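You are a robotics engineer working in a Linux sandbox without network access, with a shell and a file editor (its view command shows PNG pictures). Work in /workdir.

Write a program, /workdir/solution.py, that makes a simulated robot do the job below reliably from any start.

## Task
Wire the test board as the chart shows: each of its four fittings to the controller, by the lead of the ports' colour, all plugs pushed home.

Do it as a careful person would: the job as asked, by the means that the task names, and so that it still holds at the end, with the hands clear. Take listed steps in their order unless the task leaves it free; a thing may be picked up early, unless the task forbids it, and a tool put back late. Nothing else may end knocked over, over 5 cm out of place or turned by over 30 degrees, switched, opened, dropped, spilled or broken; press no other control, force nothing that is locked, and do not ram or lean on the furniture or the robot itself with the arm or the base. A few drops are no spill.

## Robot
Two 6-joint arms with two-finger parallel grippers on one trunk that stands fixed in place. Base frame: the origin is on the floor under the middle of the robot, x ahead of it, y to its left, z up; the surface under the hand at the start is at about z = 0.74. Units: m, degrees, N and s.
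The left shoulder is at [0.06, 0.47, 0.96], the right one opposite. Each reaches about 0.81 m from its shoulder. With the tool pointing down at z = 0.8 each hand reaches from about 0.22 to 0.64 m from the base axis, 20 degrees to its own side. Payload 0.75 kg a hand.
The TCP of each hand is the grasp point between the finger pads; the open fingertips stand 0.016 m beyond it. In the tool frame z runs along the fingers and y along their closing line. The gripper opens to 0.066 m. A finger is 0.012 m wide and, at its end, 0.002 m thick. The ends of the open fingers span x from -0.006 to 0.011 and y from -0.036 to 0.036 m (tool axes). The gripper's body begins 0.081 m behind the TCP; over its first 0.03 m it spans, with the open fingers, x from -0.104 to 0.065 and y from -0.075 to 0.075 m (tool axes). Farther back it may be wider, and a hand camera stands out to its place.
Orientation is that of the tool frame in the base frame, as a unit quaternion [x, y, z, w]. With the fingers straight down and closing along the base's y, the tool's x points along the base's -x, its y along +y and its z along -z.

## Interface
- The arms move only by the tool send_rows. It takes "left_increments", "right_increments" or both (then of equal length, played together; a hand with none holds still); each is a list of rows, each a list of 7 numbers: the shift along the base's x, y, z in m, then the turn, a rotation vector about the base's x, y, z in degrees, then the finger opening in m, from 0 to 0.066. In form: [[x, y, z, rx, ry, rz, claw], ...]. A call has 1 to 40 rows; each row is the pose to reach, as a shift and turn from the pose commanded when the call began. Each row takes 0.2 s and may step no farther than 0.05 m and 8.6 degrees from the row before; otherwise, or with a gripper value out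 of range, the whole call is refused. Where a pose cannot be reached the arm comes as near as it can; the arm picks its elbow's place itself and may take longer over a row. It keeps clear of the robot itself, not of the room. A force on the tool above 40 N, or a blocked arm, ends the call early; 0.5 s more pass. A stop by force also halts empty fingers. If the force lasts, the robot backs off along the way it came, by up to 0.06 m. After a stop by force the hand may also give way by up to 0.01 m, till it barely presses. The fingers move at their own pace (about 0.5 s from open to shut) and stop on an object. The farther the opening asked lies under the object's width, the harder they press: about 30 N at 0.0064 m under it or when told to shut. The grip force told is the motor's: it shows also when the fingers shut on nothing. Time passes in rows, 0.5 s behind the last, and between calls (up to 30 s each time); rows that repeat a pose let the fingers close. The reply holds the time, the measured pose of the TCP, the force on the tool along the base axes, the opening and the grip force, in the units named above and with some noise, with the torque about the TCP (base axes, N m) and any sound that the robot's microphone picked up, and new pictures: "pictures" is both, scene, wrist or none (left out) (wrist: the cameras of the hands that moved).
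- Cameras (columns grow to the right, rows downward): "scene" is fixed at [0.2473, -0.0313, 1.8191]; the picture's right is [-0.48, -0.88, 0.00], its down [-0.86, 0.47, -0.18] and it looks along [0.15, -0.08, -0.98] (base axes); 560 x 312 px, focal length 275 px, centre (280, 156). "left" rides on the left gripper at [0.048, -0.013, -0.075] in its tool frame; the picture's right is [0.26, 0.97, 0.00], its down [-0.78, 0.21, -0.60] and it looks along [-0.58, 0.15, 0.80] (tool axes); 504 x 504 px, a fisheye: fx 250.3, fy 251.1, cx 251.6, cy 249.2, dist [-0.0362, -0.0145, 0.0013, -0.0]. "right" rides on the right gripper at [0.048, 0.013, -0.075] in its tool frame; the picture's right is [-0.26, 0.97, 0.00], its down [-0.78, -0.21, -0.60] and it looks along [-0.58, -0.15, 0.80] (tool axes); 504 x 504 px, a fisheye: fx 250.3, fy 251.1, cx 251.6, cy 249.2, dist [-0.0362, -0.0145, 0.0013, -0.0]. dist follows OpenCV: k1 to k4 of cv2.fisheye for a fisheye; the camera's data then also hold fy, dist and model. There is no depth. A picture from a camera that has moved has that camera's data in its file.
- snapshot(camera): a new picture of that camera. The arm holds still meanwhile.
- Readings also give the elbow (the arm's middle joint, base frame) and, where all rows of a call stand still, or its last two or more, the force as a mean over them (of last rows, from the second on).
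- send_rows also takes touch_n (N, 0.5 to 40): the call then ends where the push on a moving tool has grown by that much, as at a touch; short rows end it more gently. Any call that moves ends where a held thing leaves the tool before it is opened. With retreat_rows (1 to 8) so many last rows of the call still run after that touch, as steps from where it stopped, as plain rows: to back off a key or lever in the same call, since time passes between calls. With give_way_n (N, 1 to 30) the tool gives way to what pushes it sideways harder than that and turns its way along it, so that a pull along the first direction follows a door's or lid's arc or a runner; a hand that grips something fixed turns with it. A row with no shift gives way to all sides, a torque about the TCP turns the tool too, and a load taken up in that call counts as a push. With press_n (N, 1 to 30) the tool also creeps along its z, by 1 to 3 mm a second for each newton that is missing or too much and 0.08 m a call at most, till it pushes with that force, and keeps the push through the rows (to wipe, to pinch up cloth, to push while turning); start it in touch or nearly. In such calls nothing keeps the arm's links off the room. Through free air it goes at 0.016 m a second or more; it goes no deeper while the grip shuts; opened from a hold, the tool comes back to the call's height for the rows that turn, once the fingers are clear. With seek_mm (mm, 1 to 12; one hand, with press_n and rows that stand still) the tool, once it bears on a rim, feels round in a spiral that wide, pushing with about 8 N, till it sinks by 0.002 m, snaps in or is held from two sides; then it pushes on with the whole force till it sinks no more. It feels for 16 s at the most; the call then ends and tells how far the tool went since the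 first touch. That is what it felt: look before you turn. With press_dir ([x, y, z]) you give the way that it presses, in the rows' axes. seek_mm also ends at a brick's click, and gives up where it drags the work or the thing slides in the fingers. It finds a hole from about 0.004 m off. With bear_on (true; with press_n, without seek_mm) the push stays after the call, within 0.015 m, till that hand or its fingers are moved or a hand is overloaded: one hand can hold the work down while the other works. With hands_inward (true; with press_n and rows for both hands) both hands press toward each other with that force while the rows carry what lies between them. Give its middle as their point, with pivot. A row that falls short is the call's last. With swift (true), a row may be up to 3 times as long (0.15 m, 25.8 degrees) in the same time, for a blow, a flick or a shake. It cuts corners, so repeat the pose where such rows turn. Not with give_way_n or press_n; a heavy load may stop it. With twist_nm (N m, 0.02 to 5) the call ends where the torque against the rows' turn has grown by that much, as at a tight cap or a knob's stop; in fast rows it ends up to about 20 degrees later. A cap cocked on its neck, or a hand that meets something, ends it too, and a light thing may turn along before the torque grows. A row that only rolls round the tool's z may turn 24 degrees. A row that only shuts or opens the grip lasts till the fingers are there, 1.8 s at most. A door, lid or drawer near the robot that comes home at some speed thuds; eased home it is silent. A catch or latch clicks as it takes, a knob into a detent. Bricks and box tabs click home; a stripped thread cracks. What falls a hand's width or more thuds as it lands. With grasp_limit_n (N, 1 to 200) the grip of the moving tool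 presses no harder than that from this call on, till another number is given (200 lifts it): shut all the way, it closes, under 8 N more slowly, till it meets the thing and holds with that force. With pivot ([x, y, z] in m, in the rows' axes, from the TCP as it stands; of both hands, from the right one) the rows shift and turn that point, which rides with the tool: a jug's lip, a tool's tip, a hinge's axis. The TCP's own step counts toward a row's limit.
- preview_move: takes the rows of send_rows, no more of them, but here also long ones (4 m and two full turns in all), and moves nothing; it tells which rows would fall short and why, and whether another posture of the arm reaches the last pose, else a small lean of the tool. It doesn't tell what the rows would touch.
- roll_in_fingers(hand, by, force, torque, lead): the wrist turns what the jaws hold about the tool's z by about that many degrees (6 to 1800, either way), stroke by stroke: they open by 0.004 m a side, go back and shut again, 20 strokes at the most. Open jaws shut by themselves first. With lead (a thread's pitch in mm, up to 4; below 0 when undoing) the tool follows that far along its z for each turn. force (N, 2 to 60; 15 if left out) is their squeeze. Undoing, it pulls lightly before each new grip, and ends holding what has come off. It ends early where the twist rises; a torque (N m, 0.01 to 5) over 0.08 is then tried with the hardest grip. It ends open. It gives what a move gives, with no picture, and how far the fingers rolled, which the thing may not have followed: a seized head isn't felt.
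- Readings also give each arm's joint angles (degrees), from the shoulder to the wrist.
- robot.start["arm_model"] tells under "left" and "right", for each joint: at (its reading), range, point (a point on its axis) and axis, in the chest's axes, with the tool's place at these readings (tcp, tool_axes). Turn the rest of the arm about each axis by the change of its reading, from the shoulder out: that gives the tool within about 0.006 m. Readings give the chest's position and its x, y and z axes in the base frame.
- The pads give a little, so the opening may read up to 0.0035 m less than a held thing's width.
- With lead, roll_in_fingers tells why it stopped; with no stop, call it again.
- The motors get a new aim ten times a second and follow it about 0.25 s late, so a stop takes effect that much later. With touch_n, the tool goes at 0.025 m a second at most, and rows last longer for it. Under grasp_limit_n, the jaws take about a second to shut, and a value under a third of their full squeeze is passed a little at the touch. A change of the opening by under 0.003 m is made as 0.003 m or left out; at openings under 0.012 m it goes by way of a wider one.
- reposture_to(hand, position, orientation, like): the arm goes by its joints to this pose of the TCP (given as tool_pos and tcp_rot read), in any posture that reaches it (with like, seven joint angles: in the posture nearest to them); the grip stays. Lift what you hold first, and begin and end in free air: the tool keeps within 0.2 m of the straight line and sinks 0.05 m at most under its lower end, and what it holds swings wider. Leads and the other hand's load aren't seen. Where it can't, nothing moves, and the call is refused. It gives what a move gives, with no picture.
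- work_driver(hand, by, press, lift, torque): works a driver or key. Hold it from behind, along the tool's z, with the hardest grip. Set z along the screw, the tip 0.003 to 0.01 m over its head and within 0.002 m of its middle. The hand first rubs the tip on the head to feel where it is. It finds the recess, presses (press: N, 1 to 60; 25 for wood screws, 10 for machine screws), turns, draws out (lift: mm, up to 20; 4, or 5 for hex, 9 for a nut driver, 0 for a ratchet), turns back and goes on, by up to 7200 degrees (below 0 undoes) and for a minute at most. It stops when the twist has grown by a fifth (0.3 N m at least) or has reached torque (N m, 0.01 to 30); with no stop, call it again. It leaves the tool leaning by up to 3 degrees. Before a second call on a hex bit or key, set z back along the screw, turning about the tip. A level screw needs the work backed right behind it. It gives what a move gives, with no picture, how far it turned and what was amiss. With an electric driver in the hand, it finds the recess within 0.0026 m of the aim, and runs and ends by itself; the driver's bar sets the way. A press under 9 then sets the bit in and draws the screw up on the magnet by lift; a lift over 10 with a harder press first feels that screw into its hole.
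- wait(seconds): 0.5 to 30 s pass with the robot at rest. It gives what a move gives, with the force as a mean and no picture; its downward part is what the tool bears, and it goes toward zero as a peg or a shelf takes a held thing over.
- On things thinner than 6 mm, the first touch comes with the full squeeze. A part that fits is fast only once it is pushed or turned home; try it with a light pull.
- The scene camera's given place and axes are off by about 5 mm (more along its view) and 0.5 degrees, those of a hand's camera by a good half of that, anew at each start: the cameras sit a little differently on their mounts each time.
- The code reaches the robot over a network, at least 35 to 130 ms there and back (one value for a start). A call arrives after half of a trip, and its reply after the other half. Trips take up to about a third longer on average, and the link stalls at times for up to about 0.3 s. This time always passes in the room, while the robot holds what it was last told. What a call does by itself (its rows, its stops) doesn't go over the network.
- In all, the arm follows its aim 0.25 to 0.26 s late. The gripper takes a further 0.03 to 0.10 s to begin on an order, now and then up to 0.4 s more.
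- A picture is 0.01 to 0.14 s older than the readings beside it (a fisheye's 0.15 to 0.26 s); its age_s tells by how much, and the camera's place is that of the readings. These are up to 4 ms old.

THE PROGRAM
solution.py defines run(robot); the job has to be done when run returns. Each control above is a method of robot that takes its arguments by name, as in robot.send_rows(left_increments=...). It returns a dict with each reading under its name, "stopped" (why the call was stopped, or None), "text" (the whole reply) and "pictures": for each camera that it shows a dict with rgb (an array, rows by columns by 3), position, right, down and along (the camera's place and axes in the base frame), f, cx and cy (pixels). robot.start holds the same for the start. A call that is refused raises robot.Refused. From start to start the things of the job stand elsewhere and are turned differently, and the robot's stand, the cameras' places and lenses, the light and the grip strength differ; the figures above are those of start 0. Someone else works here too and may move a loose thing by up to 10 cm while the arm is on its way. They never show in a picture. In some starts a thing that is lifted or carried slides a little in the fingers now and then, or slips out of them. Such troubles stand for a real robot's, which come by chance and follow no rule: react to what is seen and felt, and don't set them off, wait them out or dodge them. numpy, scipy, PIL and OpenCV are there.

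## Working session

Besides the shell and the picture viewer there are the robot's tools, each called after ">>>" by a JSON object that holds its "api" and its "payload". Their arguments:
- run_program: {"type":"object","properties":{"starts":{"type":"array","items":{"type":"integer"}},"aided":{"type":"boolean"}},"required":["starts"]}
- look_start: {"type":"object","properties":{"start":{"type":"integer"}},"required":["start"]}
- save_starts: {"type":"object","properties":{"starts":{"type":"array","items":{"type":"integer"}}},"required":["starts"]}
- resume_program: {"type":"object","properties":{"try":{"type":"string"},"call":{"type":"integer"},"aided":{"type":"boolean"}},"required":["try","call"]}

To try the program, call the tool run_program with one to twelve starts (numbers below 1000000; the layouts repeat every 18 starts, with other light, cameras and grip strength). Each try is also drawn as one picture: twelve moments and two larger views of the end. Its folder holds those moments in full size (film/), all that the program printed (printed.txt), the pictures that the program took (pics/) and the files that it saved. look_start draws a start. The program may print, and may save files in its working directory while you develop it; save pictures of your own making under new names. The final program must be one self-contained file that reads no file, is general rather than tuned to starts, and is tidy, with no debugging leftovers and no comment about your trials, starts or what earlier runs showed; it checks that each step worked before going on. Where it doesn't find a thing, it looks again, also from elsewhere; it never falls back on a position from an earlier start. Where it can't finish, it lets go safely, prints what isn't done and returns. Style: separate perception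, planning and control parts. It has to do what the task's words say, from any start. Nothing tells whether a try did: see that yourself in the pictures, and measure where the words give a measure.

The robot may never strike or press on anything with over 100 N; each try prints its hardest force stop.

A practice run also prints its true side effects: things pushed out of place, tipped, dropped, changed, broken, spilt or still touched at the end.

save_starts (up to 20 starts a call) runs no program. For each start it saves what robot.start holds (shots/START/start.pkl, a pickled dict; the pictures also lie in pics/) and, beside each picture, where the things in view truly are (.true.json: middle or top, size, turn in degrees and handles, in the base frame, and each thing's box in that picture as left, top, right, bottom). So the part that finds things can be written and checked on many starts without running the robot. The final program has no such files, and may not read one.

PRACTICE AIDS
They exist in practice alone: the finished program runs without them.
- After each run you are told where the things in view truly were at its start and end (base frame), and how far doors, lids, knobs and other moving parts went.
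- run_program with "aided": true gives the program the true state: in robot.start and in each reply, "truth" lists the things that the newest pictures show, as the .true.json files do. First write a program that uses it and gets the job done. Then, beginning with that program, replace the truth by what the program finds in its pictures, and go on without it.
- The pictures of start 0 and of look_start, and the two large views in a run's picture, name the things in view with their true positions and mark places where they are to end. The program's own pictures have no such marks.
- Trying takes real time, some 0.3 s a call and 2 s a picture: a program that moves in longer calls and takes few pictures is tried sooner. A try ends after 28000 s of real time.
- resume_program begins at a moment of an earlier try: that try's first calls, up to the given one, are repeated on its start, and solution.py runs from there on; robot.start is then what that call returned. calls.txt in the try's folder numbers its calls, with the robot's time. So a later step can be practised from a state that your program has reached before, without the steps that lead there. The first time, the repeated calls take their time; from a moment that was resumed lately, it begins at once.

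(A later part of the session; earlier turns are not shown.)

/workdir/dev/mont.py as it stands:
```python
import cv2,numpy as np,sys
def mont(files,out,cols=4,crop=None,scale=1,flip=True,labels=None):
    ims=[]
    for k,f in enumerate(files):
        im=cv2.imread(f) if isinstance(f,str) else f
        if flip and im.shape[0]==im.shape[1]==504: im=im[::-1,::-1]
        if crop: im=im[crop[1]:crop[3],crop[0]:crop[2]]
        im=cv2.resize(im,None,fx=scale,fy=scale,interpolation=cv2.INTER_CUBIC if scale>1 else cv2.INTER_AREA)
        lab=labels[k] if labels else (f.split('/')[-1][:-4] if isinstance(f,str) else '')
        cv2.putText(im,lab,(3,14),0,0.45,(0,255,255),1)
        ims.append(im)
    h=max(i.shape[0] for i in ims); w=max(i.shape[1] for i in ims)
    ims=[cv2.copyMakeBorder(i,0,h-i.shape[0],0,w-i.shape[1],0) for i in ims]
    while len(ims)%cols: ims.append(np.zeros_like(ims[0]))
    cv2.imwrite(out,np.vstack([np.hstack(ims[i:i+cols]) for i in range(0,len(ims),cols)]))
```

```bash
cd /workdir; cat src/c_cal.py
```

```text
# ---------------------------------------------------------------- perception: the board and the arms' errors

class ArmModel:
    """Where a hand and its camera truly are: the read joints have offsets, and the camera sits off its place."""

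    SPREAD = np.array([1.5, 1, 1, 2.5, 2.5, 3.5] + [0.003] * 3 + [0.3] * 3)
    USUAL_JOINTS = np.array([40.0, 25, 75, 0, 55, 40])

    def __init__(self, start, side):
        self.chain = Kinematics(start, side)
        joints = np.array(start[f"{side}_joint angles"])[self.chain.used]
        picture = start["pictures"][side]
        camera = Pose(picture["position"], orthonormal(np.array([picture[k] for k in ("right", "down", "along")]).T))
        self.mount = self.chain.forward(joints)[0].inverse() @ camera
        self.error = np.zeros(12)

    def tool(self, joints):
        return self.chain.forward(joints + self.error[:6])[0]

    def camera(self, joints, error):
        return self.chain.forward(joints + error[:6])[0] @ self.mount @ Pose(error[6:9], turn(error[9:]))

    def joints_for(self, tool):
        """The joint readings that bring the tool truly to a pose in the usual posture, and whether they can be had."""
        joints, reached = self.chain.inverse(tool, self.USUAL_JOINTS)
        if joints[4] < 0:
            flipped = np.r_[joints[:3], wrap(joints[3] + 180), -joints[4], wrap(joints[5] + 180)]
            joints, reached = self.chain.inverse(tool, flipped)
        joints = joints - self.error[:6]
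        return joints, reached and np.all((joints > self.chain.low + 1) & (joints < self.chain.high - 1))


class Port:
    def __init__(self, colour, centre):
        self.colour, self.centre = colour, np.array(centre)
        self.plugged = False
        self.side, self.joints, self.roll = None, None, 0.0  # the arm, its joints and the plug's roll as it went in
        self.standout = 0.0  # how far the plug looked to stand out when it had just snapped in
        self.failures = 0


class Board:
    """The row of ports. It is fitted to all the sightings so far, together with the errors of both arms."""

    def __init__(self, models):
        self.models = models
        self.heading = 0.0
        self.ports = []
        self.sightings = []

    @property
    def axis(self):
        """The way in which a plug goes in."""
        return frame(self.heading)[:, 0]

    def gap(self, points):
        """How far points lie in front of the ports' faces."""
        return (self.ports[0].centre - points) @ self.axis

    def seat(self, port, standoff=-PIN_LENGTH, roll=0.0):
        """The pose of a plug in line with a port, its tip so far in front of the face."""
        return Pose(port.centre - (PIN_TIP + standoff) * self.axis, frame(self.heading, 0, roll))

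    def record(self, side, joints, view):
        """Keeps the rings that a picture shows."""
        local = view.pose.inverse()
        rings = [(colour, local.place(centre)) for colour, centre in find_rings(view, self.heading)]
        if rings:
            self.sightings.append((side, joints, rings))

    def _cameras(self, errors):
        return [self.models[side].camera(joints, errors[side]) for side, joints, _ in self.sightings]

    def _seen_rings(self):
        cameras = self._cameras({side: model.error for side, model in self.models.items()})
        return [(index, colour, local, camera.place(local))
                for index, (camera, sighting) in enumerate(zip(cameras, self.sightings)) for colour, local in sighting[2]]

    def gather_ports(self):
        """Groups the rings seen into ports, at most two of a colour, from left to right."""
        self.ports = []
        seen = self._seen_rings()
        if not seen:
            return
        front = np.median([place[0] for *_, place in seen])
        for colour in COLOURS:
            places = np.array([p for _, c, _, p in seen if c == colour and abs(p[0] - front) < 0.07]).reshape(-1, 3)
            for _ in range(2):
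                if len(places):
                    close = np.abs(places[:, None, 1] - places[:, 1]) < 0.045
                    group = close[np.argmax(close.sum(1))]
                    self.ports.append(Port(colour, np.median(places[group], axis=0)))
                    places = places[np.abs(places[:, 1] - self.ports[-1].centre[1]) > 0.06]
        self.ports.sort(key=lambda port: -port.centre[1])

    def refine(self):
        matches = []
        for index, colour, local, place in self._seen_rings():
            gaps = [np.linalg.norm(port.centre - place) if port.colour == colour else 1 for port in self.ports]
            if min(gaps) < 0.055:
                matches.append((index, int(np.argmin(gaps)), local))
        views, ports, seen = (np.array(column) for column in zip(*matches))
        ranges = np.linalg.norm(seen, axis=1)

        def centres(x):
            along = x[27:]
            return np.c_[np.full(len(along), x[24]), along, np.full(len(along), x[26])] @ frame(x[25]).T

        def misfit(x):
            cameras = self._cameras({"left": x[:12], "right": x[12:24]})
            eyes, axes = np.array([c.p for c in cameras]), np.array([c.R for c in cameras])
            expected = np.einsum("ni,nij->nj", centres(x)[ports] - eyes[views], axes[views])
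            return np.r_[250 * (unit(expected) - unit(seen)).ravel(),
                         (np.linalg.norm(expected, axis=1) - ranges) / (0.15 * ranges ** 2)]

        local = np.array([port.centre for port in self.ports]) @ frame(self.heading)
        prior = np.r_[np.zeros(24), np.median(local[:, 0]), 0, PORT_Z, local[:, 1]]
        spread = np.r_[ArmModel.SPREAD, ArmModel.SPREAD, 0.05, 5, 0.001, np.full(len(local), 0.05)]
        x = robust_fit(misfit, prior, spread, (20, 6, 2, 0.8, 0.6))
        self.models["left"].error, self.models["right"].error, self.heading = x[:12], x[12:24], x[25]
        for port, centre in zip(self.ports, centres(x)):
            port.centre = centre
```

```bash
cd /workdir; cat src/d_plan.py
```

```text
# ---------------------------------------------------------------- planning: grips and postures

TIP_HEIGHT = 0.0115  # the TCP stands this far above the middle of a plug when the fingertips touch the table
HAND_HULL = np.array([[x, y, -0.081] for x in (-0.104, 0.065) for y in (-0.075, 0.075)]
                     + [[0.065, y, -0.065] for y in (-0.03, 0.03)])
PITCHES = (10, 15, 20, 25, 30, 35, 40)
RELAY_PITCHES = (-10, 0, 10, 20, 30, 40)
TAIL = 0.037  # this far behind its middle, a plug can be taken by its cord


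class Grip:
    """How the hand stands to a plug that it takes: pitched forward, a little rolled or swung, and how far back."""

    def __init__(self, pitch, roll=0.0, swing=0.0, back=0.0):
        self.pitch, self.roll, self.swing, self.back = pitch, roll, swing, back

    def tool(self, plug):
        R = frame(heading_of(plug.R[:, 0]) + self.swing, self.pitch, self.roll) @ TOOL_DOWN
        return Pose(plug.place([-self.back, 0, 0]) + R[:, 2] * TIP_HEIGHT / R[2, 2], R)

    def held(self):
        """The plug in the tool's frame, once the shut fingers have squared it."""
        origin = Pose(np.zeros(3), np.eye(3))
        return Grip(self.pitch, back=self.back).tool(origin).inverse()


def posture_cost(model, board, tool):
    """How awkward a pose is for an arm: stretched, with a straight wrist or close to things. inf: impossible."""
    hull = tool.place(HAND_HULL)
    room = min(np.min(np.maximum(board.gap(hull), hull[:, 2] - FITTINGS_TOP)), hull[:, 2].min() - TABLE_Z - 0.01)
    wrist = tool.p - 0.2 * tool.R[:, 2] - model.chain.points[1]
    if room < 0 or np.linalg.norm(wrist) > 0.62:
        return np.inf
    (_, shoulder, elbow, forearm, bend, spin), reached = model.joints_for(tool)
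    if not reached or shoulder > 66 or elbow < 25 or bend < 14 or abs(forearm) > 95 or abs(spin) > 168:
        return np.inf
    excess = np.array([(shoulder - 50) / 8, (30 - bend) / 8, (abs(forearm) - 55) / 20, (0.012 - room) / 0.006])
    return np.sum(np.maximum(excess, 0) ** 2)


def best_grips(model, board, plug, pitches, back=0.0):
    """For each pitch that can take the plug, the least cost and its grip."""
    grips = []
    leans = sorted(((roll / 6) ** 2 + (swing / 8) ** 2, roll, swing)
                   for roll in (0, -7, 7, -14, 14) for swing in (0, -12, 12))
    for pitch in pitches:
        best = (np.inf, None)
        for extra, roll, swing in leans:
            if extra < best[0]:
                grip = Grip(pitch, roll, swing, back)
                cost = extra + posture_cost(model, board, grip.tool(plug))
                if cost < best[0]:
                    best = (cost, grip)
        if best[1]:
            grips.append(best)
    return grips


def best_roll(model, board, port, held):
    """The least cost of seating a held plug, and the roll about its round pin that it takes."""
    best = (np.inf, 0.0)
    for roll in (0, -8, 8, -16, 16, -24, 24):
        extra = (roll / 14) ** 2
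        if extra < best[0]:
            poses = [board.seat(port, standoff, roll) @ held.inverse() for standoff in (-PIN_LENGTH - 0.01, 0.03)]
            best = min(best, (extra + max(posture_cost(model, board, pose) for pose in poses), roll))
    return best


def plan_transfer(models, board, plug, port):
    """The least cost of bringing a plug to a port in one go, with the arm and the grip."""
    best = (np.inf, None, None)
    for side, model in models.items():
        for cost, grip in best_grips(model, board, plug, PITCHES):
            cost += ((grip.pitch - 25) / 12) ** 2
            if cost < best[0]:
                cost += best_roll(model, board, port, grip.held())[0]
                if cost < best[0]:
                    best = (cost, side, grip)
    return best


def best_spot(model, board, held, spots):
    """The least cost of laying a held plug down, and the one of the rated spots that has it."""
    best = (np.inf, None)
    for cost, spot in spots:
        if cost < best[0]:
            cost += posture_cost(model, board, spot @ held.inverse())
            if cost < best[0]:
                best = (cost, spot)
    return best


def plan_relay(models, board, leads, plug, spots):
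    """The least cost of moving a plug to one of the rated spots, with the arm and the grip."""
    best = (np.inf, None, None)
    for (side, model), back in itertools.product(models.items(), (0.0, TAIL)):
        hindrance = 2.5 * bool(back) + sum(lead.cover(plug, back) for lead in leads)
        for cost, grip in best_grips(model, board, plug, RELAY_PITCHES, back):
            cost += hindrance + ((grip.pitch - 25) / 20) ** 2
            if cost < best[0]:
                cost += best_spot(model, board, grip.held(), spots)[0]
                if cost < best[0]:
                    best = (cost, side, grip)
    return best


# ---------------------------------------------------------------- planning: the order, and the cords

PLUG_LINE = np.array([[x, 0, 0] for x in (0.02, 0.01, 0, -0.01, -0.02)])
STIFF_LINE = np.array([[x, 0, 0] for x in np.arange(0.015, -0.06, -0.008)])  # a touch here levers a plug out
FINGER_TIPS = np.array([[x, y, 0] for x in (-0.025, -0.01, 0.005) for y in np.linspace(-0.018, 0.018, 5)])
FINGER_BACKS = np.array([[x, y, 0] for x in (-0.03, -0.018, -0.006) for y in np.linspace(-0.034, 0.034, 9)])
COVERED = 1.5  # from this cover on, a plug is not to be taken where it lies


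def cord_course(ends):
    """Points along the likely course of a lead from one plug to the other, or of its start if only one is known."""
    if len(ends) < 2:
        return np.array([end.place([x, 0, 0]) for end in ends for x in np.arange(0.02, -0.1, -0.01)]).reshape(-1, 3)
    one, other = ends
    first, last = one.place([-0.026, 0, 0]), other.place([-0.026, 0, 0])
    t, bows = np.linspace(0, 1, 50)[:, None], np.arange(0.02, 0.4, 0.02)[:, None, None]
    courses = ((1 - t) ** 3 * first + 3 * (1 - t) ** 2 * t * (first - bows * one.R[:, 0])
               + 3 * (1 - t) * t ** 2 * (last - bows * other.R[:, 0]) + t ** 3 * last)
    lengths = np.linalg.norm(np.diff(courses, axis=1), axis=2).sum(1)
    return np.vstack([one.place(PLUG_LINE), courses[np.argmin(np.abs(lengths - CORD_LENGTH))], other.place(PLUG_LINE[::-1])])


def crowding(points, course, width=0.016):
    """1 where the course runs through the points as seen from above, falling off toward 0 beside them."""
    gaps = np.linalg.norm(points[:, None, :2] - course[:, :2], axis=-1)
    return np.exp(-(gaps.min(initial=1.0) / width) ** 2)


def twist(board, plug, other, port, other_port):
    """Up to 1 where a plug does not keep to the same side of the lead's other plug as its port to the other's."""
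    sideways = frame(board.heading)[:, 1]
    apart = (plug.p - other.p) @ sideways * np.sign((port.centre - other_port.centre) @ sideways)
    return np.clip((0.04 - apart) / 0.04, 0, 1)


class Lead:
    """One state of a lead: its loose plugs, the ports it is in and those still free, each from left to right."""

    def __init__(self, board, loose, taken, free):
        self.board, self.loose, self.taken, self.free = board, loose, taken, free
        self.ends = [board.seat(port) for port in taken] + loose
        self.course = cord_course(self.ends)
        self.stiff = np.array([board.seat(port).place(STIFF_LINE) for port in taken]).reshape(-1, 3)
        self.steps = {(plug, port): Lead(board, [p for p in loose if p is not plug], taken + [port],
                                         [p for p in free if p is not port])
                      for plug in loose for port in free}

    @classmethod
    def of(cls, board, loose, colour):
        ports = [port for port in board.ports if port.colour == colour]
        return cls(board, sorted(loose[colour], key=lambda plug: -plug.p[1]),
                   [port for port in ports if port.plugged], [port for port in ports if not port.plugged])

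    def port_for(self, plug):
        if len(self.loose) == len(self.free):
            return self.free[self.loose.index(plug)]
        return min(self.free, key=lambda port: np.linalg.norm(port.centre - plug.p))

    def spans(self, port=None):
        """Whether the lead is in at both ends with that port, or with any, between them."""
        return len(self.taken) == 2 and any(np.prod([end.centre[1] - other.centre[1] for end in self.taken]) < 0
                                            for other in ([port] if port else self.board.ports))

    def cover(self, plug, back=0.0):
        """How much this lead is in the way of fingers that take a lying plug, its own or another's."""
        tips, backs = (plug.place(room - [back, 0, 0]) for room in (FINGER_TIPS, FINGER_BACKS))
        if not self.taken:
            return 0.0 if plug in self.ends else 0.5 * crowding(tips, self.course)
        course = self.course[:len(self.course) // 2] if plug in self.ends else self.course
        return 3 * max(crowding(tips, course), 1.5 * crowding(backs, self.stiff, 0.01))

    @functools.cache
    def hindrance(self, plug, port):
        """How much this lead hinders bringing a plug, its own or another's, to a port."""
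        seat = self.board.seat(port)
        cost = self.cover(plug)
        if plug not in self.ends:
            crossing = bool(self.taken) * crowding(seat.place(STIFF_LINE), self.course)
            return cost + 8 * self.spans(port) + self.spans() + crossing
        if len(self.loose) == 2:
            after = self.steps[plug, port]
            cost += 10 * (port is not self.port_for(plug)) + (np.linalg.norm(seat.p - after.loose[0].p) / 0.24) ** 4
            cost += 4 * twist(self.board, seat, after.loose[0], port, after.free[0])
        return cost


def rank_transfers(leads):
    """The (cost, plug, port) that may come next, by the cost of the best whole order that begins with them."""

    def options(states):
        for i, lead in enumerate(states):
            for (plug, port), after in lead.steps.items():
                cost = sum(other.hindrance(plug, port) for other in states)
                yield cost + least(states[:i] + (after,) + states[i + 1:]), plug, port

    @functools.cache
    def least(states):
        return min((option[0] for option in options(states)), default=0.0)

    return sorted(options(tuple(leads)), key=lambda option: option[0] + 2 * option[2].failures)


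def rate_spots(board, leads, plug, port, coming=None):
    """Places to move a plug to that is meant for a port, as (cost, pose).

    Good ones lie in the open with the leads as they are, as they are about to be (coming), and as they will end.
    """
    index = COLOURS.index(port.colour)
    own = (coming or leads)[index]
    others = {lead for states in (leads, coming or leads) for i, lead in enumerate(states) if i != index}
    partner = [end for end in own.ends if end is not plug][:1]
    other_port = [p for p in own.taken + own.free if p is not port][:1]
    finished = [Lead(board, [], lead.taken + lead.free, []) for i, lead in enumerate(leads) if i != index]
    weights = {lead: 2 for lead in others} | {lead: 0.7 for lead in finished if not lead.spans()}
    weights[Lead(board, [], other_port, [])] = 2 if own.taken else 0.7
    lying = [(p, i != index) for i, lead in enumerate(leads) for p in lead.loose if p is not plug]
    turned = abs(wrap(heading_of(plug.R[:, 0]) - board.heading)) > 80
    spots = []
    for gap, aside, heading in itertools.product((0.065, 0.085, 0.11, 0.14), np.arange(-0.3, 0.301, 0.0125),
                                                 (0, -45, 45) if turned else (0,)):
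        place = port.centre + frame(board.heading) @ [-gap, aside, 0]
        spot = Pose([*place[:2], LYING_Z], frame(board.heading + heading))
        cost = (aside / 0.25) ** 2 + (np.linalg.norm(spot.p - plug.p) / 0.2) ** 2 + ((gap - 0.08) / 0.06) ** 2
        cost += (heading / 25) ** 2 + sum((np.linalg.norm(spot.p - end.p) / 0.26) ** 6 for end in partner)
        cost += sum(3 * twist(board, spot, end, port, p) for end, p in zip(partner, other_port))
        if cost < 12:
            course = cord_course([spot] + partner)
            cost += sum(weight * lead.cover(spot) for lead, weight in weights.items())
            for other, foreign in lying:
                cost += 8 * crowding(spot.place(FINGER_TIPS), other.place(PLUG_LINE))
                cost += 4 * foreign * crowding(other.place(FINGER_TIPS), course)
            spots.append((cost, spot))
    return sorted(spots, key=lambda rated: rated[0])


class Move:
    """One taking of a plug: to its port or, if spots are given, to the best of them."""

    def __init__(self, plug, port, cost, side, grip, spots=None):
        self.plug, self.port, self.cost, self.side, self.grip, self.spots = plug, port, cost, side, grip, spots


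def next_move(models, board, leads, may_relay):
    """The best next move, or None. A plug that is out of reach, covered or about to be is moved aside first."""

    def relay(plug, port, coming=None):
        spots = rate_spots(board, leads, plug, port, coming)
        move = Move(plug, port, *plan_relay(models, board, leads, plug, spots), spots)
        return move if move.side else None

    def cover(plug, states):
        return sum(lead.cover(plug) for lead in states)

    def frees(move, states):
        """Whether a relay brings its plug into the open."""
        spot = best_spot(models[move.side], board, move.grip.held(), move.spots)[1]
        return cover(spot, [lead for lead in states if move.plug not in lead.ends]) < COVERED

    for order, plug, port in rank_transfers(leads):
        move = Move(plug, port, *plan_transfer(models, board, plug, port))
        awkward, covered = move.cost > 12, cover(plug, leads) > COVERED
        if not move.side or may_relay(port.colour) and (awkward or covered):
            aside = relay(plug, port)
            if aside and (aside.cost < move.cost - 5 or covered and aside.grip.back and frees(aside, leads)):
                return aside
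        if not move.side:
            continue
        after = [lead.steps.get((plug, port), lead) for lead in leads]
        for colour, lead in zip(COLOURS, after):
            for other in lead.loose:
                if may_relay(colour) and cover(other, leads) < COVERED < cover(other, after):
                    aside = relay(other, lead.port_for(other), after)
                    if aside and aside.cost < 12 and frees(aside, after):
                        return aside
        return move
    return None
```

```bash
cd /workdir; cat src/e_arm.py src/f_job.py src/z_dev.py
```

```text
# ---------------------------------------------------------------- control

class Setback(Exception):
    """A step did not work; the job goes on from a fresh look."""


class Arm:
    """Moves one hand to true poses, making up for the friction and the give of its joints."""

    FRICTION = np.array([0.3, 0.72, 0.5, 0.17, 0.15, 0.2])  # degrees by which a moving joint trails its command
    STIFFNESS = np.array([75, 210, 225, 50, 80, 30])  # N m per radian

    def __init__(self, robot, side):
        self.robot, self.side = robot, side
        self.sign = 1 if side == "left" else -1
        self.model = ArmModel(robot.start, side)
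        self.lag = np.zeros(6)  # by how much the commanded joints lead the read ones
        self.pops = []  # where the hand was whenever a plug was heard coming out
        self._read(robot.start)
        self.opening = min(self.width, 0.066)

    def _read(self, reply):
        joints = np.array(reply[f"{self.side}_joint angles"])[self.model.chain.used]
        tool, slope = self.model.chain.forward(joints)
        shift = np.radians(slope[:3])
        rounding = np.linalg.solve(shift @ shift.T + 1e-5 * np.eye(3), reply[f"{self.side}_tool_pos"] - tool.p)
        self.joints = joints + shift.T @ rounding
        self.width = reply[f"{self.side}_width"]
        self.heard = str(reply.get("heard") or "")
        self.stopped = reply["stopped"]
        if "pop" in self.heard:
            self.pops.append(self.tool.p)

    @property
    def tool(self):
        return self.model.tool(self.joints)

    def _call(self, control, **arguments):
        try:
            self._read(control(**arguments))
        except self.robot.Refused as refusal:
            raise Setback(f"the {self.side} hand was refused a move: {refusal}") from None

    def _command(self, last, path=(), holds=1):
        """Commands the poses of the path and then the joints given, in rows that are short enough."""
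        command = self.model.chain.forward(self.joints + self.lag)[0]
        rows = [np.zeros(6)]
        for pose in [*path, self.model.chain.forward(last)[0]]:
            row = np.r_[pose.p - command.p, turn_of(pose.R @ command.R.T)]
            step = row - rows[-1]
            parts = int(max(np.linalg.norm(step[:3]) / 0.04, np.linalg.norm(step[3:]) / 7.5)) + 1
            rows += list(np.linspace(rows[-1], row, parts + 1)[1:])
        rows = [[*map(float, row), float(self.opening)] for row in rows[1:] + rows[-1:] * holds]
        self._call(self.robot.send_rows, **{f"{self.side}_increments": rows})
        self.lag = np.zeros(6) if self.stopped else last - self.joints

    def _target(self, goal):
        joints, reached = self.model.joints_for(goal)
        if not reached:
            raise Setback(f"the {self.side} hand does not reach {goal.p.round(3)}")
        return joints

    def move(self, goal, step=0.03, touching=False):
        """Goes straight to a pose; touching tells that the hand may meet something on the way."""
        chain, target, before = self.model.chain, self._target(goal), self.joints
        way = np.clip((target - before) / 0.06, -1, 1)
        lag = self.FRICTION * way + 0.5 * (1 - np.abs(way)) * np.clip(self.lag, -self.FRICTION, self.FRICTION)
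        first, last = before + lag, target + lag
        coarse = [chain.forward(joints)[0] for joints in np.linspace(first, last, 9)]
        fastest = 8 * max(np.linalg.norm(turn_of(b.R @ a.R.T)) for a, b in zip(coarse, coarse[1:]))
        count = int(np.clip(np.ceil(max(np.linalg.norm(coarse[-1].p - coarse[0].p) / step, fastest / 6)), 2, 36))
        path = [Pose(place, chain.forward(joints)[0].R) for place, joints
                in zip(np.linspace(coarse[0].p, coarse[-1].p, count + 1), np.linspace(first, last, count + 1))]
        self._command(last, path[1:-1])
        if self.stopped:
            raise Setback(f"the {self.side} hand was stopped: {self.stopped}")
        if np.abs(self.lag).max() > 20:
            self.reposture(goal)
        elif not touching:
            moved = self.joints - before
            self.lag = np.where(np.abs(moved) > 0.2, 0.3 * self.lag + 0.7 * self.FRICTION * np.sign(moved), self.lag)
            self.lag = np.clip(self.lag, -1.2 * self.FRICTION, 1.2 * self.FRICTION)

    def settle(self, goal, tolerance, **options):
        """Goes to a pose in free air and corrects until the readings agree."""
        for _ in range(3):
            self.move(goal, **options)
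            if np.linalg.norm(self.tool.p - goal.p) < tolerance:
                break

    def reposture(self, goal):
        """Goes to a pose in free air by the joints, which brings a flipped wrist back to the usual posture."""
        target = self._target(goal)
        read = self.model.chain.forward(target)[0]
        like = np.zeros(7)
        like[self.model.chain.used] = target
        self._call(self.robot.reposture_to, hand=self.side, position=read.p.tolist(),
                   orientation=Rotation.from_matrix(read.R).as_quat().tolist(), like=like.tolist())
        self.lag = np.clip(target - self.joints, -self.FRICTION, self.FRICTION)

    def lean(self, goal, point, axis, force):
        """Aims at a pose, with the joints leading by what it takes to push along the axis at that point."""
        target = self._target(goal)
        slope = self.model.chain.forward(target + self.model.error[:6])[1]
        way = np.clip(np.linalg.solve(slope, np.r_[axis, 0, 0, 0]) / 0.3, -1, 1)
        torque = slope.T @ np.r_[axis, np.cross(point - goal.p, axis)] * force
        last = target + self.FRICTION * way + np.degrees(torque / self.STIFFNESS)
        self._command(last, [self.model.chain.forward((self.joints + self.lag + last) / 2)[0]])

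    def relax(self):
        """Takes the command back to where the hand stands, so that it no longer pushes."""
        self._command(self.joints, [self.model.chain.forward(self.joints + share * self.lag)[0] for share in (0.6, 0.3)])

    def fingers(self, opening):
        self.opening = opening
        self._command(self.joints + self.lag, holds=3)

    def look(self):
        picture = self.robot.snapshot(camera=self.side)["pictures"][self.side]
        return View(picture, self.model.camera(self.joints, self.model.error))


# ---------------------------------------------------------------- the job

# Where a hand looks from: x, y (toward its own side), z, heading (toward its own side), pitch.
SURVEY = [(0.36, 0.36, 0.92, 0, 15), (0.38, 0.24, 0.87, 20, 18), (0.36, 0.15, 0.93, -20, 14),
          (0.38, 0.06, 0.87, 15, 25), (0.35, -0.03, 0.90, -10, 25)]
CLOSER_SURVEY = [(0.40, y, 0.86, 0, 18) for y in (0.33, 0.24, 0.15, 0.06)] + [(0.39, -0.02, 0.86, -5, 30)]
PARKED = (0.28, 0.42, 0.97, 0, 10)
TRAVEL_Z = TABLE_Z + 0.13
CARRY_Z = TABLE_Z + 0.085
OPENING = 0.028
AIMS = [(0, 0), (0, 0.002), (0, -0.002)]  # where to try a hole, beside and above its seen middle


class Job:
    def __init__(self, robot):
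        self.arms = {side: Arm(robot, side) for side in SIDES}
        self.models = {side: arm.model for side, arm in self.arms.items()}
        self.board = Board(self.models)
        self.loose = {colour: [] for colour in COLOURS}
        self.parked = set()

    # ------------------------------------------------------------ getting about

    @staticmethod
    def station(arm, x, y, z, heading, pitch):
        return Pose([x, arm.sign * y, z], frame(arm.sign * heading, pitch) @ TOOL_DOWN)

    @staticmethod
    def rise(arm):
        """Draws the empty fingers out of whatever they stand in, and goes up to where they meet nothing."""
        if arm.tool.p[2] < PORT_Z + 0.025:
            arm.move(arm.tool.shifted(-0.03 * arm.tool.R[:, 2]), step=0.01, touching=True)
        if arm.tool.p[2] < TRAVEL_Z - 0.015:
            arm.move(Pose([*arm.tool.p[:2], TRAVEL_Z], arm.tool.R), step=0.02)

    def park(self, arm):
        if arm.side not in self.parked:
            self.rise(arm)
            arm.move(self.station(arm, *PARKED))
            self.parked.add(arm.side)

    def use(self, side):
        """The arm of that side, raised, with the other one out of its way."""
        for arm in self.arms.values():
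            if arm.side != side:
                self.park(arm)
        self.parked.discard(side)
        self.rise(self.arms[side])
        return self.arms[side]

    def look(self, arm):
        view = arm.look()
        self.board.record(arm.side, arm.joints, view)
        return view

    # ------------------------------------------------------------ finding things

    def missing(self, colour):
        """How many loose plugs of a colour are not on the map."""
        return sum(port.colour == colour and not port.plugged for port in self.board.ports) - len(self.loose[colour])

    def note_plugs(self, view):
        """Takes the loose plugs that a picture shows into the map, in place of the longest unseen."""
        for colour in COLOURS:
            found = [plug for plug, _ in find_plugs(view, colour)]
            for plug in sorted(found, key=lambda plug: -np.linalg.norm(plug.p - view.pose.p)):
                distance = np.linalg.norm(plug.p - view.pose.p)
                if distance > 0.33 or abs(plug.p[2] - LYING_Z) > 0.012 + 0.04 * distance:
                    continue
                plug = Pose(view.at_height(view.project(plug.p), LYING_Z), plug.R)
                if self.board.gap(plug.p) > 0.005:
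                    self.loose[colour].sort(key=lambda known: -np.linalg.norm(known.p - plug.p))
                    if self.loose[colour] and (self.missing(colour) <= 0
                                               or np.linalg.norm(self.loose[colour][-1].p - plug.p) < 0.018):
                        self.loose[colour].pop()
                    if self.missing(colour) > 0:
                        self.loose[colour].append(plug)

    def survey(self):
        """Finds the eight ports, learns the arms' errors from them, and maps the plugs."""
        views = []
        for stations in (SURVEY, CLOSER_SURVEY):
            for side in SIDES:
                arm = self.use(side)
                for station in stations:
                    arm.move(self.station(arm, *station))
                    views.append((arm.model, arm.joints, self.look(arm)))
            self.board.gather_ports()
            if len(self.board.ports) == 2 * len(COLOURS):
                break
        if not self.board.ports:
            raise Setback("no port is to be seen")
        self.board.refine()
        for model, joints, view in views:
            view.pose = model.camera(joints, model.error)
            self.note_plugs(view)

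    def search(self):
        """Looks over the table again until a loose plug is known for every free port."""
        for side, station in itertools.product(SIDES, SURVEY):
            if not any(self.missing(colour) for colour in COLOURS):
                return
            arm = self.use(side)
            arm.move(self.station(arm, *station))
            self.note_plugs(self.look(arm))
            note("SEARCH", side, station, [self.missing(c) for c in COLOURS])

    def check_port(self, view, port):
        """Tells from a picture whether a port holds its plug."""
        seat = self.board.seat(port, roll=port.roll)
        plug, share = track_plug(view, port.colour, seat, [0.002, 0.002, 0.002, 4, 1, 1])
        rings = [centre for colour, centre in find_rings(view, self.board.heading) if colour == port.colour]
        bare = any(np.linalg.norm(centre - port.centre) < 0.02 for centre in rings)
        note("check", port.colour, share, ((plug.p - seat.p) * 1000).round(1), bare, view=view, prior=seat)
        return share > 0.3 and not bare

    def inspect(self, ports):
        """Looks at plugged ports from close by, and marks those whose plug is gone."""
        for side in SIDES:
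            for port in ports:
                if port.plugged and port.side == side:
                    arm = self.use(side)
                    place = port.centre - 0.07 * self.board.axis
                    arm.opening = 0.06
                    arm.move(Pose([*place[:2], TRAVEL_Z], frame(self.board.heading, 15) @ TOOL_DOWN))
                    view = self.look(arm)
                    port.plugged = self.check_port(view, port)
                    self.note_plugs(view)

    # ------------------------------------------------------------ one plug

    def pick(self, arm, colour, plug, grip):
        """Takes a plug off the table and returns its pose in the tool's frame; None if it lies elsewhere by now."""
        hover = grip.tool(plug).shifted(0.075 * UP - 0.015 * plug.R[:, 0])
        arm.opening = OPENING
        arm.move(Pose([*hover.p[:2], TRAVEL_Z], hover.R))
        arm.move(hover)
        self.loose[colour].remove(plug)
        self.note_plugs(self.look(arm))
        same = [p for p in self.loose[colour]
                if np.linalg.norm(p.p - plug.p) < 0.02 and p.R[:, 0] @ plug.R[:, 0] > np.cos(np.radians(15))]
        if not same:
            note("MOVED", colour)
            return None
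        plug = same[0]
        for height in (0.025, 0.0):
            if height:
                arm.settle(grip.tool(plug).shifted(height * UP), 0.0015, step=0.02)
            else:
                arm.move(grip.tool(plug).shifted(-0.001 * UP), step=0.006, touching=True)
            view = arm.look(); prior = plug
            plug, share = track_plug(view, colour, plug, [0.003, 0.003, 0.003, 1, 1, 5])
            note("pick", height, share, arm=arm, colour=colour, plug=plug, view=view, prior=prior)
            if share < 0.5:
                raise Setback(f"the {colour} plug is no longer where it was")
        self.loose[colour].remove(same[0])
        lying = arm.tool.inverse() @ plug
        arm.fingers(0)
        if not 0.0115 < arm.width < 0.015:
            raise Setback(f"the fingers shut to {arm.width:.4f} m, which is not a plug")
        held = Pose(lying.p * [1, 0, 1], grip.held().R @ turn([0, turn_of(grip.held().R.T @ lying.R)[1], 0]))
        note("held", (lying.p * 1000).round(1), turn_of(grip.held().R.T @ lying.R).round(1), arm.width)
        tool = arm.tool
        back = max(0.01, 0.08 - self.board.gap(tool.p))
        arm.move(Pose([*(tool.p - back * self.board.axis)[:2], CARRY_Z], tool.R), step=0.015)
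        return self.measure_held(arm, arm.look(), colour, held)

    def measure_held(self, arm, view, colour, held):
        if arm.width < 0.01:
            raise Setback(f"the {colour} plug slipped out of the fingers")
        plug, share = track_plug(view, colour, arm.tool @ held, [0.0015, 0.0015, 0.0015, 0.05, 0.05, 0.05], 0.0)
        note("inhand", share, (held.inverse() @ arm.tool.inverse() @ plug).p.round(4) * 1000,
             arm=arm, colour=colour, plug=plug, view=view, prior=arm.tool @ held)
        if share < 0.5:
            raise Setback(f"the {colour} plug does not sit in the fingers as it should")
        return arm.tool.inverse() @ plug

    def push_home(self, arm, hole, held, roll):
        """Feeds the pin into a hole and pushes ever harder while it sticks. Tells whether the plug snapped in."""
        axis = self.board.axis

        def offset():
            return (arm.tool @ held).place([PIN_TIP, 0, 0]) - hole.centre

        def lean(depth, force):
            goal = self.board.seat(hole, -depth, roll) @ held.inverse()
            arm.lean(goal.shifted(trim), hole.centre, axis, force)

        trim = np.zeros(3)
        arm.move(self.board.seat(hole, 0.012, roll) @ held.inverse(), step=0.008)
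        for depth in (-0.009, -0.0065, -0.004, -0.002):
            lean(depth, 0)
            trim -= 0.6 * np.clip(offset() - depth * axis, -0.003, 0.003)
            note("near", (offset() * 1000).round(1))
        note("before", (offset() * 1000).round(1), arm=arm, colour=hole.colour, plug=arm.tool @ held)
        force, depth = 0, offset() @ axis
        for _ in range(20):
            lean(depth + 0.002, force)
            before, depth = depth, offset() @ axis
            note("step", force, (offset() * 1000).round(1))
            if depth - before < 0.0012:
                force += 3
            if "snap" in arm.heard or arm.stopped or force > (24 if depth > 0.002 else 9) or depth > 0.016:
                break
        snapped = "snap" in arm.heard
        note("push", (offset() * 1000).round(1), arm.heard, force, arm.stopped, arm=arm, colour=hole.colour, plug=arm.tool @ held)
        arm.relax()
        return snapped or "snap" in arm.heard

    def insert(self, arm, port, held):
        """Carries the held plug to its port and pushes it home. Returns its pose in the hand if it did not go in."""
        board, colour = self.board, port.colour
        cost, roll = best_roll(arm.model, board, port, held)
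        if cost == np.inf:
            return held
        arm.move((board.seat(port, 0.05, roll) @ held.inverse()).shifted(0.035 * UP), step=0.02)
        standing_off = board.seat(port, 0.032, roll) @ held.inverse()
        arm.settle(standing_off, 0.002, step=0.008)
        for aim in AIMS:
            view = arm.look()
            held = self.measure_held(arm, view, colour, held)
            centre, share = fit_ring(view, colour, port.centre, board.heading, [0.0004, 0.003, 0.003])
            note("ring", share, ((centre - port.centre) * 1000).round(1), hole=port.centre)
            hole = Port(colour, (centre if share > 0.4 else port.centre) + frame(board.heading) @ [0, *aim])
            if self.push_home(arm, hole, held, roll):
                port.plugged, port.roll, port.side = True, roll, arm.side
                return None
            arm.move(standing_off, step=0.005, touching=True)
        port.failures += 1
        return held

    def lay_down(self, arm, colour, held, spots):
        """Lays the held plug on the best free spot that the arm reaches."""
        cost, spot = best_spot(arm.model, self.board, held, spots)
        if spot is None:
            raise Setback(f"there is no place to lay the {colour} plug down")
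        note("LAY", spot.p, heading_of(spot.R[:, 0]), cost)
        tool = spot @ held.inverse()
        arm.move(Pose([*arm.tool.p[:2], CARRY_Z], arm.tool.R), step=0.015)
        arm.move(Pose([*tool.p[:2], CARRY_Z], tool.R), step=0.02)
        arm.move(tool.shifted(0.001 * UP), step=0.008, touching=True)
        self.loose[colour].append(spot)

    def let_go(self, arm):
        """Opens the fingers, backs off and looks at where things lie now."""
        arm.fingers(OPENING)
        self.rise(arm)
        view = self.look(arm)
        self.note_plugs(view)
        return view

    # ------------------------------------------------------------ all of them

    def choose(self):
        """The next move: a plug, its port, the side and the grip, and whether the plug can go there in one go."""
        ranked = rank_transfers(self.board, self.loose)
        for order, plug, port in ranked:
            cost, side, grip = plan_transfer(self.models, self.board, plug, port)
            direct = cost < 12
            if not direct:
                others = {colour: [p for p in plugs if p is not plug] for colour, plugs in self.loose.items()}
                spots = rate_spots(self.board, others, port, (0, -30, 30, -60, 60))
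                relay = plan_relay(self.models, self.board, plug, spots)
                direct = cost < relay[0] + 10
                if not direct:
                    cost, side, grip = relay
            if side:
                note("PLAN", port.colour, plug.p.round(3), round(heading_of(plug.R[:, 0])), "to", port.centre.round(3), side,
                     *vars(grip).values(), round(cost, 1), "order", round(order, 1), direct)
                return plug, port, side, grip, direct
        raise Setback("no loose plug is within reach")

    def transfer(self):
        self.board.refine()
        plug, port, side, grip, direct = self.choose()
        arm = self.use(side)
        try:
            held = self.pick(arm, port.colour, plug, grip)
            if held and direct:
                held = self.insert(arm, port, held)
            if held:
                spots = rate_spots(self.board, self.loose, port, (0, -30, 30, -60, 60))
                self.lay_down(arm, port.colour, held, spots)
        except Setback:
            port.failures += 1
            raise
        finally:
            if arm.opening == 0:
                view = self.let_go(arm)
        if port.plugged:
            port.plugged = self.check_port(view, port)

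    def wire(self):
        self.survey()
        ports, checked = self.board.ports, False
        for _ in range(24):
            try:
                if any(arm.pops for arm in self.arms.values()) or all(port.plugged for port in ports):
                    for arm in self.arms.values():
                        arm.pops.clear()
                    self.inspect(ports)
                    if all(port.plugged for port in ports):
                        break
                self.search()
                self.transfer()
            except Setback as setback:
                note("SETBACK", str(setback)[:80])
        for arm in self.arms.values():
            self.park(arm)
        print("not plugged:", [port.colour for port in self.board.ports if not port.plugged])


def run(robot):
    Job(robot).wire()


import pickle as _pk
np.set_printoptions(precision=3, suppress=True, linewidth=200)
_LOG = []; _ST = {}
def note(tag, *a, arm=None, colour=None, plug=None, view=None, hole=None, prior=None):
    extra = ''
    rec = dict(tag=tag, a=a, n=_ST['n'])
    if plug is not None:
        rec.update(side=arm.side, colour=colour, plug=(plug.p, plug.R), tool=(arm.tool.p, arm.tool.R), truth=_ST.get('truth'), joints=arm.joints)
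        T = [t for t in _ST.get('truth') or [] if t['name'] == colour + ' plug']
        if T:
            t = min(T, key=lambda t: np.linalg.norm(plug.p - t['centre']))
            extra = 'true %s yaw %s tilt %s est-true %s' % (t['centre'], t['yaw'] + 90, t['tilt'], ((plug.p - t['centre']) * 1000).round(1))
    if view is not None: rec.update(cam=(view.pose.p, view.pose.R), pic=_ST['pic'])
    if prior is not None: rec.update(prior=(prior.p, prior.R))
    if hole is not None: rec.update(hole=hole)
    _LOG.append(rec)
    _ST['out'].write(' '.join(['%d' % _ST['n'], tag] + [str(round(x, 4) if isinstance(x, float) else x) for x in a] + [extra]) + '\n'); _ST['out'].flush()
class _Spy:
    def __init__(s, robot): s.r = robot; s.start = robot.start; s.Refused = robot.Refused
    def __getattr__(s, name):
        def call(**kw):
            r = getattr(s.r, name)(**kw); _ST['n'] += 1
            if r.get('truth'): _ST['truth'] = r['truth']
            for p in r.get('pictures', {}).values(): _ST['pic'] = p
            _ST['calls'].append((name, kw, {k: v for k, v in r.items() if k not in ('pictures', 'truth', 'text')}))
            if 'pop' in str(r.get('heard')) or 'thud' in str(r.get('heard')): note('HEARD', r.get('heard'))
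            return r
        return call
_run = run
def run(robot):
    _ST.update(n=0, out=open('notes.txt', 'w'), calls=[])
    try: _run(_Spy(robot))
    finally: _pk.dump((_LOG, _ST['calls']), open('log.pkl', 'wb'))
```

```bash
cd /workdir; cat dev/s.py dev/c.py dev/m.py dev/w1.py dev/lib.py; ls runs | tail -20; python3 --version
```

```text
import sys,glob,pickle,re,numpy as np
np.set_printoptions(precision=1,suppress=True,linewidth=200)
for d in sorted(glob.glob(f'/workdir/runs/{sys.argv[1]}*'),key=lambda d:int(d.split('start')[1])):
    LOG,C=pickle.load(open(d+'/log.pkl','rb')); out=[]; last=None
    for e in LOG:
        t,a=e['tag'],e['a']
        if t=='PLAN': s='\n  %d %s%d,%d,%d>%d %s%d c%.0f o%.0f%s'%(e['n'],a[0][0],a[1][0]*1000,a[1][1]*1000,a[2],a[4][1]*1000,a[5][0],a[6],a[9],a[11],'' if a[12] else ' RELAY')
        elif t=='push': s='%s%d'%('+' if 'snap' in a[1] else 'X%s'%a[0],a[2])
        elif t=='check': s='ck%s%.1f%s'%(a[0][0],a[1],'BARE' if a[3] else '')
        elif t=='SEARCH': s='S'
        elif t.isupper(): s='%s@%d(%s)'%(t,e['n'],' '.join(str(np.round(x,3).tolist() if isinstance(x,(np.ndarray,float)) else x) for x in a)[:70])
        else: continue
        k=re.sub(r'@\d+','',s)
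        if k not in out[-12:] or t in('push','PLAN','check'): out.append(k); print(s,end=' ') if len(out)>1 else print(d.split('/')[-1],len(C),s,end=' ')
    print('\n  ',re.sub(r'\n',' / ',open(d+'/printed.txt').read())[-60:])
import sys,pickle,numpy as np
np.set_printoptions(precision=3,suppress=True,linewidth=200)
LOG,C=pickle.load(open(f'/workdir/runs/{sys.argv[1]}/log.pkl','rb'))
for n in range(int(sys.argv[2]),min(int(sys.argv[3]),len(C))+1):
    nm,kw,r=C[n-1]
    if nm=='snapshot': print(n,'snap'); continue
    s='left' if 'left_increments' in kw else 'right'; rows=kw[s+'_increments']
    print(n,s[0],len(rows),'SEEK' if 'seek_mm' in kw else (np.array(rows[-1][:3])*1000).round(0),np.round(rows[-1][3:6]),'->',r[s+'_tool_pos'],np.round(r[s+'_joint angles'])[[0,1,3,4,5,6]],'f',np.round(r[s+'_wrist_force']),r[s+'_width'],r['time_s'],r.get('heard') or '',(r['stopped'] or '')[:40])
import sys,pickle,glob; sys.path.insert(0,'/workdir/dev')
from mont import mont
# m.py RUN:a-b ...  -> montage of the pictures taken in those calls
F=[];L=[]
for arg in sys.argv[1:]:
    run,rng=arg.split(':'); r,st=run.split('_'); d=f'/workdir/runs/{r}_start{st}'
    LOG,C=pickle.load(open(d+'/log.pkl','rb')); P=[f for f in sorted(glob.glob(d+'/pics/*.png')) if not f.split('/')[-1].startswith('000_')]
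    S=[n+1 for n,c in enumerate(C) if c[0]=='snapshot']
    for part in rng.split(','):
        a,b=(part.split('-')*2)[:2]
        for n,f in zip(S,P):
            if int(a)<=n<=int(b): F.append(f); L.append(f's{st} c{n}')
cols=4 if len(F)>6 else 3
mont(F,'/workdir/tmp/a.png',cols=cols,scale=0.75 if cols==4 else 0.9,labels=L,crop=(10,60,494,504)); print(L)
from lib import *
LAY=pickle.load(open('tmp/lay.pkl','rb'))
OFF=np.array([.30,.19,.075,.025,-.025,-.075,-.19,-.30]); CO=['red','yellow','yellow','red','green','blue','blue','green']
KN={0:(.545,-.04),1:(.545,.06),2:(.545,-.04),4:(.495,.01),5:(.495,-.09),7:(.495,.11),9:(.495,.06),15:(.545,.06),17:(.545,.06)}
for st,(xc,yc) in KN.items():
    S=pickle.load(open(f'shots/{st}/start.pkl','rb')); models={s:ArmModel(S,s) for s in SIDES}; b=Board(models)
    b.ports=[Port(c,[xc,yc+o,PORT_Z]) for c,o in zip(CO,OFF)]
    loose={c:[Pose(t['centre'],frame(t['yaw']+90)) for t in LAY[st][2] if t['name'].startswith(c)] for c in COLOURS}
    out=[];t0=time.time(); cnt=dict.fromkeys(COLOURS,0)
    while any(loose.values()):
        leads=[Lead.of(b,loose,c) for c in COLOURS]; m=next_move(models,b,leads,lambda c:cnt[c]<3); col=m.port.colour
        cov=sum(l.cover(m.plug) for l in leads); loose[col].remove(m.plug)
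        if m.spots:
            c,sp=best_spot(models[m.side],b,m.grip.held(),m.spots); loose[col].append(sp); cnt[col]+=1
            out.append('[%s %d,%d>%d,%d c%.1f%s]'%(col[0],b.gap(m.plug.p)*1000,(m.plug.p[1]-yc)*1000,b.gap(sp.p)*1000,(sp.p[1]-yc)*1000,m.cost,' T' if m.grip.back else ''))
        else: m.port.plugged=True; out.append('%s%d%s'%(col[0],b.ports.index(m.port),'(%.1f)'%cov if cov>0.7 else ''))
    print(st,' '.join(out),'%.1fs'%(time.time()-t0))
import os; os.environ["OMP_NUM_THREADS"]="1"; os.environ["OPENBLAS_NUM_THREADS"]="1"
import sys,glob,pickle,time
sys.path.insert(0,'/workdir/dev')
for _f in sorted(glob.glob('/workdir/src/[a-y]_*.py')): exec(compile(open(_f).read(),_f,'exec'))
from mont import mont
np.set_printoptions(precision=4, suppress=True, linewidth=200)
def picpose(p): return Pose(p['position'],orthonormal(np.array([p['right'],p['down'],p['along']]).T))
def draw(view,rings=(),plugs=(),heading=0,S=2):
    im=cv2.resize(view.rgb[...,::-1].astype(np.uint8),None,fx=S,fy=S,interpolation=cv2.INTER_CUBIC)
    def line(P,c,closed=True): cv2.polylines(im,[np.int32(((view.project(P)+0.5)*S-0.5)*16)],closed,c,1,cv2.LINE_AA,4)
    for c in rings: line(c+RING_RADIUS*CIRCLE@frame(heading).T,(255,255,255))
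    for p in plugs:
        line(body_outline(view.pose.p,p)[0],(255,255,255)); line(p.place([[0.015,0,0],[PIN_TIP,0,0]]),(255,0,255),False)
    return im[::-1,::-1].copy()
006_start0
007_start0
008_start0
009_start0
010_start1
010_start12
010_start4
010_start7
011_start1
012_start1
012_start4
012_start7
012_start8
013_start2
014_start2
015_start1
016_start0
016_start2
016_start4
016_start7
Python 3.13.15
```

```bash
cd /workdir; cat dev/w4.py; python3 dev/w4.py 016 | head -60; ls runs/016_start0; python3 -c "
import json;d=json.load(open('shots/0/pics/000_scene.true.json'));print(json.dumps(d)[:1500])"
```

```text
from w2 import *
for d in sorted(glob.glob('runs/'+sys.argv[1]+'*')):
    LOG,C=pickle.load(open(d+'/log.pkl','rb')); out=[]
    for e in LOG:
        if e['tag']=='check' and e['n']<346:
            v=View(e['pic'],Pose(*e['cam'])); o=plug_standout(v,e['a'][0],Pose(*e['prior']))
            out.append('%d%s:%.1f'%(e['n'],e['a'][0][0],o*1000 if o is not None else np.nan))
    print(d[-7:],' '.join(out))
_start0 135b:-0.9 174b:-0.6 209r:-0.3 242y:0.3 274y:0.1 308r:-0.5 344g:0.3
_start2 55b:-1.5 92b:-1.0 126g:-0.4 159r:-0.9 193y:-0.9 225y:-1.3 259r:-0.2
_start4 55b:-1.1 87b:-1.5 122g:-1.5 157r:-0.9 191y:0.0 225y:0.1 242y:0.6 244y:0.0 246r:-1.2 249g:-3.1 251b:-0.9 253b:-1.4 290r:-1.7 326g:-1.1 329r:-1.7 331y:0.5 333y:-0.1 335r:-1.2 338g:-2.9 340b:3.1 342b:-1.6 344g:-1.3
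_start7 54y:-0.1 89b:-0.9 122g:-0.4 156r:0.1 202y:-1.0 241r:0.5 274b:0.9 310g:-1.0 313r:0.1 315y:0.2 317y:-1.1 319r:1.1 321g:-0.4 325r:0.2 327y:0.3 329y:-1.1 331r:0.9 333g:-0.7 337r:0.2 339y:0.2 341y:-1.3 343r:1.2 345g:-0.8
calls.txt
film
film.png
log.pkl
notes.txt
pics
printed.txt
solution.py
{"time_s": 0.0, "things": [{"name": "red lead", "centre": [0.363, 0.045, 0.743], "corners": [[0.297, 0.065, 0.742], [0.295, 0.013, 0.742], [0.457, 0.027, 0.747], [0.45, 0.087, 0.747]], "top_z": 0.747, "box": [230, 168, 266, 209]}, {"name": "red plug", "centre": [0.473, 0.09, 0.747], "size": [0.014, 0.014, 0.05], "yaw": -82.0, "tilt": 90, "foot_top_z": [0.74, 0.754], "box": [223, 166, 231, 177]}, {"name": "red plug", "centre": [0.481, 0.03, 0.747], "size": [0.014, 0.014, 0.05], "yaw": -82.0, "tilt": 90, "foot_top_z": [0.74, 0.754], "box": [235, 158, 243, 168]}, {"name": "yellow lead", "centre": [0.379, 0.177, 0.743], "corners": [[0.303, 0.17, 0.742], [0.465, 0.132, 0.747], [0.474, 0.191, 0.747], [0.313, 0.21, 0.742]], "top_z": 0.747}, {"name": "yellow plug", "centre": [0.497, 0.188, 0.747], "size": [0.014, 0.014, 0.05], "yaw": -99.0, "tilt": 90, "foot_top_z": [0.74, 0.754], "box": [199, 172, 204, 184]}, {"name": "yellow plug", "centre": [0.488, 0.128, 0.747], "size": [0.014, 0.014, 0.05], "yaw": -99.0, "tilt": 90, "foot_top_z": [0.74, 0.754]}, {"name": "blue lead", "centre": [0.349, -0.213, 0.743], "corners": [[0.273, -0.215, 0.742], [0.429, -0.267, 0.747], [0.445, -0.209, 0.747], [0.288, -0.173, 0.742]], "top_z": 0.747, "box": [296, 142, 320, 182]}, {"name": "blue plug", "centre": [0.451, -0.273, 0.747], "size": [0.014, 0.014, 0.05], "yaw": -106.0, "tilt": 90, "foot_top_z": [0.74, 0.754]}, {"name": "blue plug", "centre": [0.468, -0.216, 0.747], "size": [0.014, 0.014, 0.05], "
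```

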